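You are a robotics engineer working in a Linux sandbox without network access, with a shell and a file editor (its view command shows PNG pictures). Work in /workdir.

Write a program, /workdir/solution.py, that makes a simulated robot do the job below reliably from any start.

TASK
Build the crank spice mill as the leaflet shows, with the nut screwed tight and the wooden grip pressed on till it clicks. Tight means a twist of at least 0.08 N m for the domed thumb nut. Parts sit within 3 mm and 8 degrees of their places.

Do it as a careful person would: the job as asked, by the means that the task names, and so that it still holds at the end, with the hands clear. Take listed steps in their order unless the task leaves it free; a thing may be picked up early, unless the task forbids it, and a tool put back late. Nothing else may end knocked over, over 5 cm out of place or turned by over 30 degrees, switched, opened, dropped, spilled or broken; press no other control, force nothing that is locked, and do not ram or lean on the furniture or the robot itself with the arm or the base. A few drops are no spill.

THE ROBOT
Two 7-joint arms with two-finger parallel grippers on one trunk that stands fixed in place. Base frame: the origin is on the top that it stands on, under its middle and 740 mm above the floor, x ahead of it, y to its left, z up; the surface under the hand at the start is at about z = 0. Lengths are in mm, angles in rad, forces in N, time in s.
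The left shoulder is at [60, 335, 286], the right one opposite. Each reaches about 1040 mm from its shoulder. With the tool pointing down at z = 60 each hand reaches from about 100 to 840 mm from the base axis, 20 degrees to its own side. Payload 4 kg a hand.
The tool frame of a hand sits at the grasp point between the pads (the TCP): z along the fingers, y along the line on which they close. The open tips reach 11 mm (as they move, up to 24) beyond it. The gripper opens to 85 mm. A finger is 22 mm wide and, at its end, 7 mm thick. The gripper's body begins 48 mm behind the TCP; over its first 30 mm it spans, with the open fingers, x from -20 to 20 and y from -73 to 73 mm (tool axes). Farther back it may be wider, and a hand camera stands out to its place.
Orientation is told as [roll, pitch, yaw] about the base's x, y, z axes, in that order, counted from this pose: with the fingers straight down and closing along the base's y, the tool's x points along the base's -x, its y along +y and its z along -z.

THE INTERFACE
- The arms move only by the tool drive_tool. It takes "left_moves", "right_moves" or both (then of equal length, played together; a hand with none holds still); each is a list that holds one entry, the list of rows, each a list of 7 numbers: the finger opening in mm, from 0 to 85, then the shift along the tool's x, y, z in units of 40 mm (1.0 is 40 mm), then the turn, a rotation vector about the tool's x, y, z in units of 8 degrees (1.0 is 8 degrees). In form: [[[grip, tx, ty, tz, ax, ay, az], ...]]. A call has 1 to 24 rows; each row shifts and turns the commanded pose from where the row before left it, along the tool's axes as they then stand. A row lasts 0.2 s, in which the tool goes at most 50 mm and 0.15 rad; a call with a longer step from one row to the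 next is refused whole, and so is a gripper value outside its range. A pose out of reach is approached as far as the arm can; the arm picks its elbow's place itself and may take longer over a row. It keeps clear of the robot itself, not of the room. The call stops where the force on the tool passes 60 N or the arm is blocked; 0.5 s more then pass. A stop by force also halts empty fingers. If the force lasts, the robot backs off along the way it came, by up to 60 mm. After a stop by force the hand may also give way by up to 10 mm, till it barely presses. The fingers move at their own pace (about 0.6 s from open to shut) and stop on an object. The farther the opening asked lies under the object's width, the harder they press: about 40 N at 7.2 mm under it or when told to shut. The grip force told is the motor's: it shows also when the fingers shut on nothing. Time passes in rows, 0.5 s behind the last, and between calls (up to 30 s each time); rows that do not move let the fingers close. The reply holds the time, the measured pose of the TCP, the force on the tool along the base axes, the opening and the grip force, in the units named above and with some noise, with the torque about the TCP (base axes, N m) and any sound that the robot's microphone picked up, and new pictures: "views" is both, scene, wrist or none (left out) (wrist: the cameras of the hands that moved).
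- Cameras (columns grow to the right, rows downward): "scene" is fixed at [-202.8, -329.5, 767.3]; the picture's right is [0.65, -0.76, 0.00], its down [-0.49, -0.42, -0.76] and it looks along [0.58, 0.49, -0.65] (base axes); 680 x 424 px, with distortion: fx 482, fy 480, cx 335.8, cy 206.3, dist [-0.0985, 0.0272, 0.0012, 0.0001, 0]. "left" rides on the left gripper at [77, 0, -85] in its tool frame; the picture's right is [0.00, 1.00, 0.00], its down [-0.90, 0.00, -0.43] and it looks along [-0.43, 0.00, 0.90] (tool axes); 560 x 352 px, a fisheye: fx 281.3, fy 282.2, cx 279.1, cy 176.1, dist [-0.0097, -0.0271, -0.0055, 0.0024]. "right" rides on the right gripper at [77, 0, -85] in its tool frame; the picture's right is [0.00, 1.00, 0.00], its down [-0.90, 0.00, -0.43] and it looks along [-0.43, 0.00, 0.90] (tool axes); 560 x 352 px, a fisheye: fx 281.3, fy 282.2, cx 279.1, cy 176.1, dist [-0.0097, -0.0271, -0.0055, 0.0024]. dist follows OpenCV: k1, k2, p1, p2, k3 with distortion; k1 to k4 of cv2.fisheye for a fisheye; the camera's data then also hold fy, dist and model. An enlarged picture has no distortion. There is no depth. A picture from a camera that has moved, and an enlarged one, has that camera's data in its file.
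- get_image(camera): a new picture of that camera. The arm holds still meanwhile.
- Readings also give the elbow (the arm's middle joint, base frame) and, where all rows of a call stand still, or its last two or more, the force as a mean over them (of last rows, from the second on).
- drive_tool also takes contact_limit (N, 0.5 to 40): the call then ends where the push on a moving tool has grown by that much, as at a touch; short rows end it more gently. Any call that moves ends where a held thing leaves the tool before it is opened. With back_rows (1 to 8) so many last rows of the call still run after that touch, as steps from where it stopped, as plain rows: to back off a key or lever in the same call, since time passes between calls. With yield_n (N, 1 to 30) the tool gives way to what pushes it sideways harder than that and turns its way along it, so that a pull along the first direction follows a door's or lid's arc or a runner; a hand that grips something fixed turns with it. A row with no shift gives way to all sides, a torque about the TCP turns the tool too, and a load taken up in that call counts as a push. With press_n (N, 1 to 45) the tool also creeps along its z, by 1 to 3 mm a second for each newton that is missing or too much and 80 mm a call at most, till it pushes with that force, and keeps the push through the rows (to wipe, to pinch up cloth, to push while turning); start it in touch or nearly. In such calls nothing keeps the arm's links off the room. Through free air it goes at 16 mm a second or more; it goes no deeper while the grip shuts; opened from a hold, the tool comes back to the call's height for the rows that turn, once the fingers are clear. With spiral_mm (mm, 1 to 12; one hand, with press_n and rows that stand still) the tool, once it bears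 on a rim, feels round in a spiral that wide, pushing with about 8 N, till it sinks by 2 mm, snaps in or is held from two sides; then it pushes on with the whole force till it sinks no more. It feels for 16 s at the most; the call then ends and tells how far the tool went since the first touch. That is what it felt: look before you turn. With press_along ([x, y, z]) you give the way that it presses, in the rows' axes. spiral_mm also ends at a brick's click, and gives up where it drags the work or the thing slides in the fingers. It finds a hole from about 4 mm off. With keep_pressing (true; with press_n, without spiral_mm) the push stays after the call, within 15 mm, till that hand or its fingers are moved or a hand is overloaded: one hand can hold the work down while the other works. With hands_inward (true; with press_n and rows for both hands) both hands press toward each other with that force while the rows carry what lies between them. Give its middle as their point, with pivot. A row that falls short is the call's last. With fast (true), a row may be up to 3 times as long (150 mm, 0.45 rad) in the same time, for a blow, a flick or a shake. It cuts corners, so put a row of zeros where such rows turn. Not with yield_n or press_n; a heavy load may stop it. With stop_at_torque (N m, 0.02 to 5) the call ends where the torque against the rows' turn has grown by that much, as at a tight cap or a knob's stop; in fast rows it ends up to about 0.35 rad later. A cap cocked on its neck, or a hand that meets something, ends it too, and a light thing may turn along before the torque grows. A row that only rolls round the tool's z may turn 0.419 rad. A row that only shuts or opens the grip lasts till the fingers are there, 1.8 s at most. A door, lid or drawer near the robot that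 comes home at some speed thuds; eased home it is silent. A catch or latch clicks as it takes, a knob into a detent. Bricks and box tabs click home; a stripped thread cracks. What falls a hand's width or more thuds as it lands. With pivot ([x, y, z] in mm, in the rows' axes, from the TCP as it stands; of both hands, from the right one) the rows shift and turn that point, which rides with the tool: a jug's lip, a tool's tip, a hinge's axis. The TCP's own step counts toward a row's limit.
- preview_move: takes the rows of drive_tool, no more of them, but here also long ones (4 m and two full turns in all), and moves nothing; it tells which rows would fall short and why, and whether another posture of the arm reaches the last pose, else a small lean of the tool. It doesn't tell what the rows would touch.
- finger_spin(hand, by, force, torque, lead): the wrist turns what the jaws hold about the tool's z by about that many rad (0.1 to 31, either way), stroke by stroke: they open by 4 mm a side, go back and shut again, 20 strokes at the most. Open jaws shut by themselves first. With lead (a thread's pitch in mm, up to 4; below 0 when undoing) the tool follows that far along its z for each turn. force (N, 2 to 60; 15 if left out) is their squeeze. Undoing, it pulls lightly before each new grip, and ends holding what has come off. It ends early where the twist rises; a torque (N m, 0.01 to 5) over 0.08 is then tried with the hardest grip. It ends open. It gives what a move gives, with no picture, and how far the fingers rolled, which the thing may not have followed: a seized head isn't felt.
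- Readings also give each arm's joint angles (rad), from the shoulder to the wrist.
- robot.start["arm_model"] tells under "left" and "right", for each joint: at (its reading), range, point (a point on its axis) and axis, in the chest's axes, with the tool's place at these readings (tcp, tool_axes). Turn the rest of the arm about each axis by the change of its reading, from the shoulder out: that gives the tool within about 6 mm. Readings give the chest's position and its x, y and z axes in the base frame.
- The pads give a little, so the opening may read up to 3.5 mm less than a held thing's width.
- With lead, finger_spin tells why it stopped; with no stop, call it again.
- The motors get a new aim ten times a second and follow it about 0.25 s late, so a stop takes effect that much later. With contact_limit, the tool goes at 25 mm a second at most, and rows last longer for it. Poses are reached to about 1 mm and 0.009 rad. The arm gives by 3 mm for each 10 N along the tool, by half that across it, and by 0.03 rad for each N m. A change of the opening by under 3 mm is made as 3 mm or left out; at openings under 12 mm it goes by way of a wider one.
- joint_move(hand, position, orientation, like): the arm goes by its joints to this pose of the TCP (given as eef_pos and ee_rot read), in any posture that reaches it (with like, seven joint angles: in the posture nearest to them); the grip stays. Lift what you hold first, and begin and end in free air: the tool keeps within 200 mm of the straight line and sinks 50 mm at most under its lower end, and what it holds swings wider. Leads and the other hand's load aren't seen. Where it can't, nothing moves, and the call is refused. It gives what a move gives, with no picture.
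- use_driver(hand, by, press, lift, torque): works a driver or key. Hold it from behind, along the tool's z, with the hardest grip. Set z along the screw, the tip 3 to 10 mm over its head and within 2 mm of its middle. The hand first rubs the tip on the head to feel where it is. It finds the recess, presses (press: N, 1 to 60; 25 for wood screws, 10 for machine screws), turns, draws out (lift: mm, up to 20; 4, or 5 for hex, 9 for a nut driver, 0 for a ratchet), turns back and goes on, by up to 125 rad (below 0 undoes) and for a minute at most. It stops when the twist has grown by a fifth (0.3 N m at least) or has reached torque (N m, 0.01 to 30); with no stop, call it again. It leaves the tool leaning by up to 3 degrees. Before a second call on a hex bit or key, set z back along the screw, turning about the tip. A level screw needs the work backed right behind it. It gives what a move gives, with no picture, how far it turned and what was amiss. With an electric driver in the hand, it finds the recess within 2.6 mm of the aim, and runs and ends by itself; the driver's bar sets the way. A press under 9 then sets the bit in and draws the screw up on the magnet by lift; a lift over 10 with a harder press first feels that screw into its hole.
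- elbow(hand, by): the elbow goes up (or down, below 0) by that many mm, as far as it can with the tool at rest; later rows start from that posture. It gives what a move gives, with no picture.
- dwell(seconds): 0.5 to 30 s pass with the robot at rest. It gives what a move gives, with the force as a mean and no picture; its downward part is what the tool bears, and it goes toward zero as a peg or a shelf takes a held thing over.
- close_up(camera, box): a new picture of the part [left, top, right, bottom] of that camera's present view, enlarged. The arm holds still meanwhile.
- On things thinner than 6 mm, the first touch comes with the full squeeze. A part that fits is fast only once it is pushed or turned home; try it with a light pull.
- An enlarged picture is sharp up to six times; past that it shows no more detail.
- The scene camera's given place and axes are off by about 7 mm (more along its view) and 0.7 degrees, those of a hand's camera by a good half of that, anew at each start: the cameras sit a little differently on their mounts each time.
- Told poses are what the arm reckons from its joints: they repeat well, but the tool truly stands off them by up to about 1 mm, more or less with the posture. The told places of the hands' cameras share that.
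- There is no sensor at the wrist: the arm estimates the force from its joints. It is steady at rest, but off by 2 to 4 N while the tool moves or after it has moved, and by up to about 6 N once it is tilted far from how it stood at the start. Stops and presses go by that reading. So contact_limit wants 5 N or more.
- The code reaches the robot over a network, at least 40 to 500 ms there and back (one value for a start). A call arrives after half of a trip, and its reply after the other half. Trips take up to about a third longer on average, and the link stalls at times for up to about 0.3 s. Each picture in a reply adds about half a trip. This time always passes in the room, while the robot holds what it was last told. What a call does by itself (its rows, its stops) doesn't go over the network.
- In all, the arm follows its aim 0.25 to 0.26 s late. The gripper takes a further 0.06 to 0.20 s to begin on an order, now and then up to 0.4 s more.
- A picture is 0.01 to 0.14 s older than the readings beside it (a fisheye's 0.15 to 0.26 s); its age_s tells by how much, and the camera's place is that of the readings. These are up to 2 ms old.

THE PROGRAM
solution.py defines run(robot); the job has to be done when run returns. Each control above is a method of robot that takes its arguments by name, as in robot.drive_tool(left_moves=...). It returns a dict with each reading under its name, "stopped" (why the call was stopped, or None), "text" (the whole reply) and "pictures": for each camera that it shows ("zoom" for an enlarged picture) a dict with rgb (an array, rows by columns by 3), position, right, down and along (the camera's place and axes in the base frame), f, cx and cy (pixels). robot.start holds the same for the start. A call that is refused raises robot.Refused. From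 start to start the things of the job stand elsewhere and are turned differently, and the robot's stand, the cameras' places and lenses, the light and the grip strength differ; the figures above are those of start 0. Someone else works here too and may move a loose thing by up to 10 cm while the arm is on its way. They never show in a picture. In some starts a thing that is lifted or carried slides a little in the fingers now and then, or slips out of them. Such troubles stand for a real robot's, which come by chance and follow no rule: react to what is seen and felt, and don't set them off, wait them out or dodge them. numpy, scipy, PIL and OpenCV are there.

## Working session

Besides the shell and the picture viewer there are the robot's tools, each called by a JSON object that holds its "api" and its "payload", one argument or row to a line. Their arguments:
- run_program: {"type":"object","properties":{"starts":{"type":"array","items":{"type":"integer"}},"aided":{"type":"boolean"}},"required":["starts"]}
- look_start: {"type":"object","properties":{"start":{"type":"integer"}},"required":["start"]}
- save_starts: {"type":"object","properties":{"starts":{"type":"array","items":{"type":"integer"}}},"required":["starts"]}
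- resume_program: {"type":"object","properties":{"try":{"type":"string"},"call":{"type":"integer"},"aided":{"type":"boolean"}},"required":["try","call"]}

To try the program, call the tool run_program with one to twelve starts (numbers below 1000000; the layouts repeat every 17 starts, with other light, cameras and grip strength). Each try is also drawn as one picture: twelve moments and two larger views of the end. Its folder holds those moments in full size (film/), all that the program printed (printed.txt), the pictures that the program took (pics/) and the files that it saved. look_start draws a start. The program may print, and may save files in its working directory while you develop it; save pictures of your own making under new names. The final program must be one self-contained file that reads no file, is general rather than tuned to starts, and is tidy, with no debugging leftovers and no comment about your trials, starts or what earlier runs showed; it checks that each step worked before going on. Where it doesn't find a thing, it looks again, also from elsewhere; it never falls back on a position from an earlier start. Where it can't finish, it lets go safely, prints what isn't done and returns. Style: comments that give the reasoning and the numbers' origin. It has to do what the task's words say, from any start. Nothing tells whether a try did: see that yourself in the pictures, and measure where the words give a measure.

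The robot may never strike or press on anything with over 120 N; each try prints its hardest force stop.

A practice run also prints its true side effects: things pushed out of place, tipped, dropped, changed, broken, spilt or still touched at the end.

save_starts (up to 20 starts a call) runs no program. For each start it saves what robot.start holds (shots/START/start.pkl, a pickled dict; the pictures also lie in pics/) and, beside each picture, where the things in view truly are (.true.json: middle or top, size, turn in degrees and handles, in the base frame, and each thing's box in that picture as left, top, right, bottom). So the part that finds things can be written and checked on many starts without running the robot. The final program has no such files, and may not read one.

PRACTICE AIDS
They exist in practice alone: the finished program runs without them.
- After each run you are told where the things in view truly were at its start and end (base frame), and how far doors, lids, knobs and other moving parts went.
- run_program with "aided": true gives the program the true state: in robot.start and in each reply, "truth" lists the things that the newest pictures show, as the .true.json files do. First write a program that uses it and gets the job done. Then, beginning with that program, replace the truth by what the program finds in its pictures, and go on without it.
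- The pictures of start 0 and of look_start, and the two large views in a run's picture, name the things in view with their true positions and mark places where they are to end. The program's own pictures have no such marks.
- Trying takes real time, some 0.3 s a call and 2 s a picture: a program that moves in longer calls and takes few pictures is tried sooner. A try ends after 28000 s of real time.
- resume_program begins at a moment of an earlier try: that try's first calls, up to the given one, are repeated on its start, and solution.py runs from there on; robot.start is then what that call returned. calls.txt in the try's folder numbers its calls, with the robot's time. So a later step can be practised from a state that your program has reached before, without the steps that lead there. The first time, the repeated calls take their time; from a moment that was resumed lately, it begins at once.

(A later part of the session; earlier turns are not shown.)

View /tmp/a.png

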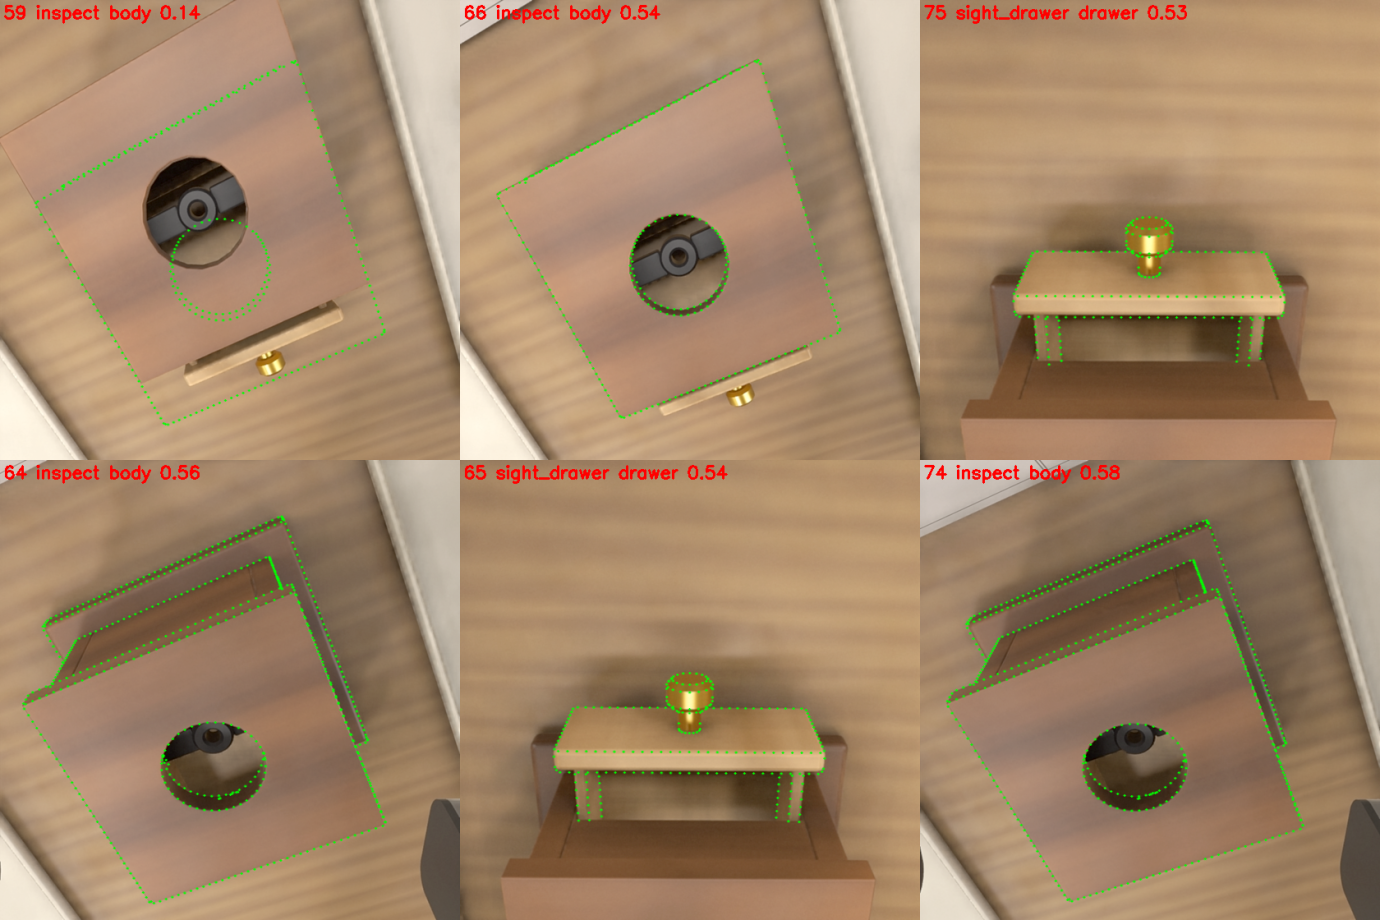

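```bash
cd /workdir; for d in runs/028* runs/027*; do echo "$(basename $d): $(awk '/STEP 2 /,/STEP 3 /' $d/log.txt | grep -E "\] drawer |inspect .* body True" | sed -E 's/  +/ /g; s/\[ /[/g' | sed -E 's/.*body True \[[^]]*\] \[([-0-9]+).*/B\1/; s/.*\] drawer ([-0-9]+\.?[0-9]?).*tilt ([0-9]+)/out\1,t\2/; s/.*\] drawer ([-0-9]+\.?[0-9]?).*/out\1/' | head -12 | tr '\n' ' ')"; done; grep -n "def push_drawer" -A28 dev_027/p9d_builder.py | cut -c1-150
```

```text
028_start13: B375 out34.3,t7 B398 out35.5,t7 B397 out34.9,t7 B412 out39.1,t0 B412 out39.3,t0 B414 out-1.1,t0 
028_start14: B364 out41.9,t7 B366 out-0.5,t0 
028_start15: B331 out50.2,t7 B334 out-0.3,t0 
028_start16: B332 out50.4,t7 B333 out-0.2,t0 
028_start19: B370 out49.8,t7 B371 out-0.2,t0 
028_start21: B340 out51.4,t7 B340 out-0.3,t0 
028_start22: 
028_start24: B399 out48.3,t7 B400 out-1.3,t0 
028_start25: B359 out47.4,t7 B361 out0.0,t0 
028_start26: 
028_start28: B375 out33.9,t7 B396 out33.5,t0 B396 out33.2,t0 B397 out-1.3,t0 
028_start29: 
027_start1: B360 out36.7,t7 B361 out-0.3,t0 
027_start10: B411 out51.5,t7 B413 out-0.1,t0 
027_start11: 
027_start12: B386 B385 out49.5,t7 B387 out-0.4,t0 
027_start2: B368 out50.8,t7 B369 out-0.3,t0 
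027_start3: B441 out49.6,t7 B443 out-0.2,t0 
027_start4: 
027_start5: B329 out49.6,t7 B329 out-1.3,t0 
027_start6: B403 out52.2,t7 B405 out-0.7,t0 
027_start7: B399 out42.4,t7 B400 out-0.7,t0 
027_start8: 
027_start9: B381 out49.6,t7 B383 out-0.8,t0 
206:    def push_drawer(self, out):
207-        """Push on the knob, 26 mm before the drawer's front, with the side of the shut fingers.
208-        The body is too light to be felt, so the push goes by measure, 1 mm past home."""
209-        def finger(out, yaw):
210-            return self.body @ pose(downward(yaw), [0, -50 - out - 26 - PAD, 24 + tip_reach(0)])
211-
212-        def cost(arm, yaw):
213-            obstacles = self.obstacles(arm, ["drawer"])
214-            return max(arm.strain(tool) + tightness(self.clearance(gripper(0), tool, obstacles))
215-                       for tool in (finger(out + 12, yaw), finger(-1, yaw)))
216-
217-        arm, yaw = min(itertools.product(self.rig.arms, (-np.pi / 2, np.pi / 2)),
218-                       key=lambda way: cost(*way))
219-        self.travel(arm, finger(out + 12, yaw), 0)
220-        arm.settle(finger(out + 12, yaw), within=0.5)
221-        if not arm.drive(finger(-1, yaw), step=3, contact_limit=TOUCH + 4, rest=2):
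222-            arm.settle(finger(-1, yaw), within=0.4)
223-        arm.go(finger(14, yaw), step=8)
224-
225-    # ---------------------------------------------------------------- the stack
226-
227-    def screens(self, arm, *without):
228-        """What may hide some of the mill from a hand's camera, as (shape, frame)."""
229-        parts = [(SHAPES[name], self.places[name]) for name in self.built if name not in without]
230-        return parts + [(arm.load.shape, arm.load.frame)] if arm.load else parts
231-
232-    def sight_body(self, arm):
233-        """Measure the body with the camera that has just measured the held part."""
234-        view = arm.zoom(carry(self.body, square(54, 40, 86).corners))
```

```bash
cd /workdir; f() { sed -E 's/  +/ /g; s/\[ /[/g' | cut -c1-${1:-200}; }; echo == 41; awk '/STEP 6 /,0' runs/029_start41/log.txt | f 230 | head -24; echo == 43;  grep -B4 -A10 "left the tool" runs/029_start43/log.txt | f | head -22; echo == 49;  grep -B3 -A9 "left the tool" runs/029_start49/log.txt | f | head -18
```

```text
== 41
[384 v96 727s] STEP 6 real 934s
[391 v98 739s] inspect right cover True [0.83 0.71] [295.8 -105.2 4. ][0. 0. 0.] TRUE d[0.2 0.2 0. ] yaw -90 tilt 0
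[391 v98 739s] grasp cover right cost 0.0 [295.8 -105.2 42.9][180. 0. -75.] open 39 strain 0.0
[401 v100 751s] held cover w 23.2 [0.77] [295.5 -105. 4.1][0. -0. -0.2] J [0.9 0.5 0.2 2.3 -0.3 0.4 -1.8] TRUE d[0.5 -0.2 0.3] yaw -90 tilt 0
[405 v101 761s] check cover 0.76 SLID [0. -0. -6.5][0. -0. 0.] TRUE d[-0.1 -0.2 0.5] yaw 30 tilt 0
[406 v102 761s] entry [0.74] [401.3 96.6 51. ][0. 0. -28.2] TRUE d[-0.3 0.4 0.7] yaw -120 tilt 0
[407 v102 764s] STOP drive_tool stopped in row 5 (right hand): the held thing left the tool; the commanded pose is now the measured one
[407 v102 764s] SHORT right [0.9 0.6 -0. 1.2 0. 1.3 -0.1] model [0.9 0.6 0. 1.2 -0. 1.3 -0.1] goal [401.2 96.7 247. ][179.9 -0. 45. ] [0.9 0.6 0. 1.2 0. 1.3 -0.1] time: 763.5 | right joints allow a turn about the tool's z of: [3.4
[407 v102 764s] trouble: the right hand fell 7 mm and 0.00 rad short (stopped in row 5 (right hand): the held thing left the tool; the commanded pose is now the measured one)
[407 v102 764s] at arrived < go < put_on < stack < attempt [('left', '[297.2 560.4 244. ][180. 0.1 44.1]', 18.4), ('right', '[399.7 97. 253.4][-179.9 -0.2 44.9]', 0.0)]
[407 v102 764s] load cover [399.8 97.1 208. ][-0.1 -0.2 119.9] TRUE d[-3.8 -4.1 -72. ] yaw -23 tilt 83
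[407 v102 764s] landing cover [399.8 97.1 120. ][-0.1 -0.2 119.9] TRUE d[-3.8 -4.1 16. ] yaw -23 tilt 83
[416 v105 784s] inspect left cover False [0.44 0.32 0.35] [401.8 96.3 124.3][1.2 4.3 129. ] TRUE d[-5.4 -4.3 11.7] yaw -23 tilt 83
[416 v105 784s] the cover is not where it was
[416 v105 784s] seek cover
[428 v109 817s] looking for the cover: the left hand can't get a view of [62. 329. 13.]
[428 v109 817s] at face < look < inspect < <genexpr> < seek_round < seek [('left', '[297.9 560.4 246.6][-179.9 0. 43.9]', 85.1), ('right', '[204.2 84.7 251.7][180. 0.2 117.4]', 85.1)]
[432 v111 829s] looking for the cover: the left hand can't get a view of [63. 328. 13.]
[432 v111 829s] at face < look < inspect < <genexpr> < seek_round < seek [('left', '[297.8 560.4 246.6][-179.9 0. 43.9]', 85.1), ('right', '[203.7 85. 252.1][-179.9 0. 117.5]', 85.1)]
[445 v115 870s] looking for the cover: the left hand can't get a view of [62. 330. 13.]
[445 v115 870s] at face < look < inspect < <genexpr> < seek_round < seek [('left', '[297.9 560.3 245.9][180. 0.4 44.3]', 85.1), ('right', '[202.8 204. 253.6][179.8 0. 121.5]', 85.1)]
[473 v125 960s] looking for the cover: the left hand can't get a view of [58. 332. 8.]
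[473 v125 960s] at face < look < inspect < <genexpr> < seek_round < seek [('left', '[219.4 512.6 278.5][-179.8 17.3 78.7]', 85.1), ('right', '[385.5 -388. 246. ][180. -0.1 -10.2]', 85.1)]
[480 v126 994s] SHORT left [2.9 0.1 -1.4 1.9 0. 1.5 -0.3] model [-2.1 0. 0. 1.9 -0. 1.5 -0.1] goal [183.9 95.1 285. ][180. 7.5 -73.6] [-1.1 0. 0. 1.9 -0. 1.3 -0.2] time: 993.7 | left hand out of reach, approached as far as the arm
== 43
[388 v87 763s] STEP 8 real 951s
[395 v89 782s] inspect right setting ring True [0.7 0.72] [361.8 -333.8 4. ][0. 0. 0.] TRUE d[1.2 0.8 0. ] yaw -89 tilt 0
[395 v89 782s] grasp setting ring right cost 0.0 [361.8 -333.8 28.6][-180. 0. -120.] open 50 strain 0.07
[401 v91 790s] held setting ring w 36.0 [0.74] [361.2 -334.1 5.1][-0.2 0.1 0. ] J [0.2 0.6 0.3 2.3 -0.6 0.3 -1.5] TRUE d[0.3 0.2 0.1] yaw -89 tilt 0
[402 v91 791s] STOP drive_tool stopped in row 4 (right hand): the held thing left the tool; the commanded pose is now the measured one
[402 v91 791s] SHORT right [0.3 0.5 0.4 2.3 -0.5 0.4 -1.6] model [-0. 0.5 0. 2.3 -0. 0.3 -2.1] goal [362. -333.5 53.6][-180. 0. -120.] [-0. 0.5 0. 2.3 0. 0.3 -2.1] time: 791.4 | right joints allow a t
[402 v91 791s] trouble: the right hand fell 1 mm and 0.00 rad short (stopped in row 4 (right hand): the held thing left the tool; the commanded pose is now the measured one)
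[402 v91 791s] at arrived < go < pick < fetch < put_on < stack < attempt [('left', '[298.1 560.1 246.5][-179.9 -0.1 44.3]', 18.5), ('right', '[361.3 -333.6 54.1][-180. 0.2 -120. ]', 11.5)]
[402 v91 791s] load setting ring [361.4 -333.2 29.5][0.1 -0.1 -0. ] TRUE d[0.6 0.2 -25.5] yaw -88 tilt 0
[402 v91 791s] landing setting ring [361.4 -333.2 4.5][0.1 -0.1 -0. ] TRUE d[0.6 0.2 -0.5] yaw -88 tilt 0
[412 v94 819s] inspect right setting ring True [0.67 0.7 0.72] [360.8 -333.4 4.2][0.3 0.2 11.5] TRUE d[1.2 0.4 -0.2] yaw -88 tilt 0
[412 v94 819s] grasp setting ring right cost 0.0 [360.8 -333.6 28.6][180. 0. -75.] open 50 strain 0.09
[428 v96 839s] held setting ring w 34.8 [0.74] [361.2 -334.2 4.7][0. 0. -0.2] J [-0.1 0.6 -0.1 2.3 0.2 0.3 -1.5] TRUE d[0.9 0.7 0. ] yaw -88 tilt 0
[432 v97 848s] check setting ring 0.72 TRUE d[0.3 1.3 0.2] yaw 16 tilt 0
[433 v98 848s] entry [0.75] [403.1 -92.9 51. ][0. 0. 133.5] TRUE d[-0.1 0.9 0.7] yaw 135 tilt 0
[440 v98 860s] lower False [402.5 -92. 175.9][0.2 -0.4 104.6] F [-0.6 -1.5 -1.7]
[446 v98 868s] lower False [402.2 -93. 167.8][-0. 0.1 105.1] F [-0.9 -1.7 2.9]
== 49
[558 v122 1009s] inspect right nut True [0.48 0.6 ] [400.5 -193.6 4. ][0. 0. 0.] TRUE d[0.5 0.6 0. ] yaw -90 tilt 0
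[558 v122 1009s] grasp nut right cost 0.0 [400.5 -193.6 29.5][180. 0. -90.] open 38.3 strain 0.0
[566 v124 1018s] held nut w 24.0 [0.67] [400.2 -193.2 3.8][-2.4 -0.2 -0.1] J [0.6 0.6 0.3 2.1 -0.4 0.4 -1.6] TRUE d[0.8 0.1 -0. ] yaw -90 tilt 0
[567 v124 1020s] STOP drive_tool stopped in row 4 (right hand): the held thing left the tool; the commanded pose is now the measured one
[567 v124 1020s] SHORT right [0.6 0.6 0.3 2.1 -0.4 0.5 -1.6] model [0.4 0.6 0. 2.1 0. 0.5 -2. ] goal [401.9 -192.5 55.7][-179.8 0. -90.3] [0.4 0.6 0. 2.1 0. 0.5 -2. ] time: 1019.7 | right joints allow
[567 v124 1020s] trouble: the right hand fell 3 mm and 0.00 rad short (stopped in row 4 (right hand): the held thing left the tool; the commanded pose is now the measured one)
[567 v124 1020s] at arrived < go < pick < fetch < put_on < screw_nut_on < attempt [('left', '[296.4 560.6 244.3][180. -0.1 44.1]', 23.1), ('right', '[399.7 -192.3 54.4][-179.8 0. -90.1]', 0.0)]
[567 v124 1020s] load nut [399.5 -192.3 28.9][-0. -0.2 -0.1] TRUE d[4.5 -1.7 -24.9] yaw -90 tilt 0
[567 v124 1020s] landing nut [399.5 -192.3 4.9][-0. -0.2 -0.1] TRUE d[4.5 -1.7 -0.9] yaw -90 tilt 0
[573 v126 1034s] crank [0.58 0.6 ] [408.7 93.4 180.2][-0.2 7.2 94.7] TRUE d[-0.4 0.1 -1.3] yaw 95 tilt 8 TRUE d[4.5 -1.7 -0.9] yaw -90 tilt 0 TRUE d[0.3 0.6 0.5] yaw 15 tilt 0
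[580 v129 1049s] inspect right nut True [0.56 0.63 0.61] [403.4 -194.2 3.8][1.9 -1.7 -29.9] TRUE d[1.1 0.4 0.2] yaw -90 tilt 0
[580 v129 1049s] grasp nut right cost 0.0 [403.1 -194.4 29.5][180. 0. -60.1] open 38.3 strain 0.0
[592 v131 1065s] held nut w 24.0 [0.67] [403.1 -194.5 3.8][-2.4 -1.4 0. ] J [0.6 0.6 0.2 2.1 -0.3 0.4 -1.1] TRUE d[1.2 0.1 0.3] yaw -90 tilt 0
[596 v132 1074s] check nut 0.66 TRUE d[0.2 0.9 0.3] yaw 15 tilt 0
[597 v133 1074s] entry [0.7] [408.9 93.5 51. ][0. 0. -88.7] TRUE d[0.1 -0.5 0.7] yaw -175 tilt 1
```

```bash
cd /workdir; f() { sed -E 's/  +/ /g; s/\[ /[/g' | cut -c1-${1:-200}; }; awk '/STEP 11 /,0' runs/029_start38/log.txt | grep -v "\]    at " | f 175 | head -48; grep -h "SLID" runs/029*/log.txt | awk '{print $5, $6, $7,$8,$9,$10,$11,$12,$13}' | cut -c1-60 | tr '\n' ';'
```

```text
[619 v131 1462s] STEP 11 real 2171s
[624 v133 1471s] inspect right grip True [0.49 0.5 ] [141.2 -203.2 0. ][0. 0. 0.] TRUE d[-0.3 0.2 0.5] yaw 6 tilt 0
[624 v133 1471s] grasp grip right cost 0.65 [148.3 -201.3 35.1][180. 37.2 15. ] open 42.8 strain 0.0
[636 v135 1487s] held grip w 27.6 [0.61] [141.5 -202.9 -0.2][0.6 -2.5 0.1] J [0.5 0.8 -0.1 2.3 -0.2 0.7 -0.2] TRUE d[-0.1 0. 0.6] yaw 6 tilt 0
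[639 v135 1495s] HEARD ['heard: thud']
[639 v135 1495s] STOP drive_tool stopped in row 4 (right hand): the held thing left the tool; the commanded pose is now the measured one
[639 v135 1495s] SHORT right [0.6 0.7 -0.1 1.4 -0.5 1.4 -0.9] model [0.6 0.7 0. 1.4 -0.6 1.4 -0.9] goal [427.9 161. 247.1][180. 37.2 -45. ] [0.6 0.8 0. 1. -0.6 1.5 -1.3] time:
[639 v135 1495s] trouble: the right hand fell 135 mm and 0.29 rad short (stopped in row 4 (right hand): the held thing left the tool; the commanded pose is now the measured on
[639 v135 1495s] load grip [339.8 65.7 169.6][-0.2 -0.1 -43.5] TRUE d[182.1 -82.7 -172.1] yaw 66 tilt 85
[639 v135 1495s] landing grip [339.8 65.7 0.6][-0.2 -0.1 -43.5] TRUE d[182.1 -82.7 -3.1] yaw 66 tilt 85
[651 v138 1529s] inspect left grip False [0.05 0.11 0.06] [342.1 65.4 2.2][-11. 6.1 -44.5] TRUE d[176.4 -83.4 -4.3] yaw 66 tilt 85
[651 v138 1529s] the grip is not where it was
[651 v138 1529s] seek grip
[662 v143 1554s] inspect left grip False [0.35 0.38 0.3 ] [530.4 -18.4 0.8][1.6 -26.4 -12.4] TRUE d[-1.2 0.3 -1.6] yaw 66 tilt 85
[673 v146 1583s] inspect right grip False [0.3 0.27 0.34] [516.8 -4.9 12.1][-16.5 85.6 -96.7] TRUE d[2.4 4.1 0.7] yaw 66 tilt 85
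[688 v151 1633s] inspect left grip False [0.27 0.31 0.29] [389.4 66.5 0. ][0. 0. 136.9] TRUE d[132.7 -83.5 -2.5] yaw 66 tilt 85
[694 v154 1651s] inspect left grip False [0.08 0.09 0.07] [394.6 191.6 10.9][6.1 86. 90.2] TRUE d[125.7 -225. 2. ] yaw 66 tilt 85
[710 v159 1697s] inspect left grip False [0.32 0.31 0.3 ] [391.2 62. 38.8][-165.1 62.9 18.1] TRUE d[145.5 -78.6 -17.4] yaw 66 tilt 85
[725 v164 1742s] inspect right grip False [0.06 0.15 0.09] [405.5 -20.8 0. ][0. 0. 88.6] TRUE d[116.4 3.7 -2.5] yaw 66 tilt 85
[731 v167 1755s] inspect right grip False [0.07 0.18 0.18] [374. -20.6 4. ][0. 0. 97.3] TRUE d[148. 3.5 -6.5] yaw 66 tilt 85
[745 v172 1800s] inspect left grip False [0.06 0.06 0.11] [394.1 165.9 6.9][63.3 79. -24.8] TRUE d[127.4 -166.5 5.8] yaw 66 tilt 85
[753 v175 1830s] inspect left grip False [0.31 0.37 0.18] [389.4 63.2 0. ][0. 0. 20.5] TRUE d[132.5 -80.2 -2.5] yaw 66 tilt 85
[765 v180 1860s] inspect right grip False [0.14 0.15 0.16] [532.1 2.9 -7.9][27.7 43.5 -89.6] TRUE d[-2.5 -9.8 11.3] yaw 66 tilt 85
[771 v183 1873s] inspect right grip False [0.12 0.25 0.21] [522.9 -38. 30. ][1. 13.8 47.4] TRUE d[-3.9 18.3 -32. ] yaw 66 tilt 85
[783 v188 1913s] inspect left grip False [0.03 0.03 0.13] [483.8 187.7 39.8][37.2 73.9 -52.7] TRUE d[38.5 -188.6 -29.4] yaw 66 tilt 85
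[790 v191 1935s] inspect left grip False [0.04 0.03 0.11] [471.6 179.1 24.9][5.1 78.4 -88.5] TRUE d[51.4 -179.9 -14.1] yaw 66 tilt 85
[792 v191 1950s] SHORT left [-1.3 0.5 0.4 1.5 -0.2 1.2 -0.2] model [-1.6 0.4 0. 1.5 -0. 1.2 -0.4] goal [40.1 -136.9 250.7][-180. 0. -113.3] [-1.6 0.4 0. 1.5 0. 1.2 -0.4] time:
[794 v192 1954s] SHORT left [-1.4 0.4 0.2 1.5 -0.1 1.2 0.8] model [-1.5 0.4 0. 1.5 -0. 1.2 0.7] goal [86.8 -132.1 250.7][180. 0. -44.2] [-1.5 0.4 0. 1.5 -0. 1.2 0.7] time: 195
[798 v194 1961s] SHORT left [-1.1 1. 0.2 1. -0.2 1.2 0.1] model [-1.2 0.9 0. 1. -0. 1.2 0. ] goal [273.8 -258.2 98.6][180. 0. -69.7] [-1.2 0.9 0. 1.1 0. 1.2 0. ] time: 1961.1 
[800 v195 1966s] SHORT left [-1.3 0.9 -0.1 1. 0.1 1.2 1.3] model [-1.2 0.9 0. 1. -0. 1.2 1.4] goal [271.9 -256.2 98.6][180. 0. 10.5] [-1.2 0.9 0. 1.1 0. 1.1 1.4] time: 1965.7 
[801 v196 1966s] inspect left grip False [0.1 0.08 0.11] [273.8 -266.6 12.2][117.8 58.3 -151.6] TRUE d[249.5 233.7 5.9] yaw 66 tilt 85
[804 v197 1974s] SHORT left [-1.2 0.9 0.2 1.1 -0.2 1.2 0.1] model [-1.3 0.9 0. 1.1 -0. 1.1 0. ] goal [240.3 -257.5 104.7][180. 0. -72.6] [-1.3 0.9 0. 1.1 0. 1.1 0. ] time: 197
[806 v198 1979s] SHORT left [-1.3 0.9 -0.1 1.1 0.1 1.1 1.4] model [-1.3 0.9 0. 1.1 -0. 1.1 1.4] goal [238.5 -255.4 104.7][180. 0. 7.6] [-1.3 0.9 0. 1.1 0. 1.1 1.4] time: 1979.
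[807 v199 1979s] inspect left grip False [0.04 0.09 0.06] [240.3 -262.7 28.4][-174.3 51.6 -73.5] TRUE d[283.8 232.9 -4.1] yaw 66 tilt 85
[807 v199 1979s] looking for the grip: the left hand has no free way
[823 v204 2050s] inspect right grip False [0.15 0.13 0.1 ] [426.2 -267.3 16.9][129.3 76.7 -135.2] TRUE d[97.6 234.1 -0.5] yaw 66 tilt 85
[829 v207 2062s] inspect right grip False [0.13 0.16 0.08] [392.9 -266.7 18.3][-173.4 73.2 -75.7] TRUE d[131.1 234.1 0.5] yaw 66 tilt 85
[844 v212 2104s] inspect left grip False [0.34 0.36 0.32] [530.9 -16.8 0.6][-3.3 28.9 173.4] TRUE d[-0.8 -0.1 -1. ] yaw 66 tilt 85
[853 v215 2129s] inspect right grip False [0.13 0.19 0.26] [527.3 19.3 -6.1][-170.3 78.7 98.8] TRUE d[-5. -20.1 23.3] yaw 66 tilt 85
[866 v220 2169s] inspect left grip False [0.08 0.07 0.06] [438.4 210.8 0. ][0. 0. -137.1] TRUE d[83.7 -227.8 -2.5] yaw 66 tilt 85
[872 v223 2187s] inspect left grip False [0.11 0.13 0.05] [373.1 199.5 27.2][-174.2 66.1 -89.6] TRUE d[147.3 -231.5 -6.5] yaw 66 tilt 85
[884 v228 2221s] inspect left grip False [0.07 0.07 0.06] [618.9 329.4 5. ][178.4 59.4 86.8] TRUE d[-96.6 -332.2 17.5] yaw 66 tilt 85
[897 v233 2252s] inspect right grip False [0.09 0.11 0.11] [535.3 -175.7 35.1][-157.2 55.8 -79.5] TRUE d[-17.3 145.2 -12.5] yaw 66 tilt 85
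[909 v238 2281s] inspect left grip False [0.08 0.1 0.09] [238.6 499.2 -4.6][35.1 70. -59.6] TRUE d[285.2 -500.5 14. ] yaw 66 tilt 85
[921 v240 2331s] looking for the grip: the right hand can't get a view of [79. -390. 20.]
[925 v241 2346s] SHORT left [1.3 0.2 -0.9 1.9 0.2 1.5 0.2] model [2.1 0.1 0. 1.9 0.1 1.4 0.4] goal [-20.8 582.6 278.4][-180. 17.2 141.6] [2. 0.1 0. 1.9 0.1 1.4 0.4] time: 2345
[933 v245 2362s] inspect left grip False [0.09 0.1 0.09] [264.8 498.7 1.3][-30.7 58.6 -131. ] TRUE d[258.8 -501. 5.4] yaw 66 tilt 85
[933 v245 2362s] trouble: the grip is not to be found
hopper 0.7 SLID [1.1 0.2 0.9][ 0.4 -0.4 -0.1];setting ring 0.72 SLID [ 0.1 0.1 -2.5][-0. -0.4;drawer 0.55 SLID [ 0.1 -0.7 -0.4][-4. -0.3 0.;drawer 0.67 SLID [ 0.1 -0.7 -0.4][-3.9 -0.2 -0.1];crank 0.63 SLID [-0.4 0. -0.6][0.6 4.4 0.3] TRUE;spindle 0.59 SLID [ 1.1 0.2 -0.2][ 0. -0.4;ring burr 0.4 SLID [ 4. -0.2 0.9][-0.4 -9.6;ring burr 0.32 SLID [-1.2 -0.3 -0.9][-0.3 3.3 0.;cover 0.76 SLID [ 0. -0. -6.5][ 0. -0.;drawer 0.63 SLID [ 0.1 0.7 -3.2][ 1.7 -0.5;hopper 0.67 SLID [ 0. -0.5 0.6][-0.6 0.2 0.1];cover 0.68 SLID [ 0.4 0.4 -4.4][ 0.2 -0.1;drawer 0.59 SLID [ -0.2 0.6 -17.1][3.8 0.4 0.;drawer 0.46 SLID [ -0.1 0.8 -17.1][ 4. 0.1;hopper 0.35 SLID [0.4 0.5 0.1][ 1.6 -0.2 0.4];hopper 0.37 SLID [ 2.9 2.2 -1.1][ 3. -2.8;hopper 0.56 SLID [ 3. 3. -1.1][ 2.8 -3.1;drawer 0.58 SLID [ 0.2 0.3 -1.3][ 1. -0.4;crank 0.7 SLID [ 0.1 -0. 0.3][-0.1 1.9 -0.3];
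```

```bash
cd /workdir; ls; ls dev; wc -l dev/p*.py; ls runs | tail -30; ls /tmp/*.py
```

```text
dev
dev_027
dev_028b
log.txt
pics
runs
shots
solution.py
start0
M.pkl
ba.py
base0.py
dbg.py
kin.py
layouts.py
lg.sh
mk.sh
models0.py
mont.py
off.py
old
ov.py
p1_frames.py
p2_view.py
p3_shape.py
p4_fit.py
p5_chart.py
p6_arm.py
p7_parts.py
p8_bench.py
p9a_mover.py
p9b_finder.py
p9c_handler.py
p9d_builder.py
pr.sh
sheet.py
   121 dev/p1_frames.py
    75 dev/p2_view.py
   209 dev/p3_shape.py
   145 dev/p4_fit.py
    89 dev/p5_chart.py
   246 dev/p6_arm.py
    91 dev/p7_parts.py
   148 dev/p8_bench.py
   186 dev/p9a_mover.py
   189 dev/p9b_finder.py
   313 dev/p9c_handler.py
   513 dev/p9d_builder.py
  2325 total
027_start4
027_start5
027_start6
027_start7
027_start8
027_start9
028_start13
028_start14
028_start15
028_start16
028_start19
028_start21
028_start22
028_start24
028_start25
028_start26
028_start28
028_start29
029_start34
029_start35
029_start38
029_start39
029_start41
029_start42
029_start43
029_start44
029_start45
029_start46
029_start49
029_start50
/tmp/c1.py
/tmp/c2.py
/tmp/cal.py
/tmp/e.py
/tmp/e1.py
/tmp/e2.py
/tmp/e3.py
/tmp/e4.py
/tmp/e5.py
/tmp/e6.py
/tmp/e7.py
/tmp/e8.py
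/tmp/e9.py
/tmp/g.py
/tmp/g2.py
/tmp/g3.py
/tmp/g4.py
/tmp/k3.py
/tmp/l.py
/tmp/m.py
/tmp/m1.py
/tmp/o.py
/tmp/pl.py
/tmp/q.py
/tmp/s.py
/tmp/sub.py
/tmp/t.py
/tmp/t1.py
/tmp/t2.py
/tmp/t3.py
/tmp/t4.py
/tmp/t5.py
/tmp/t6.py
/tmp/t7.py
/tmp/t8.py
/tmp/t9.py
/tmp/v.py
/tmp/w.py
```

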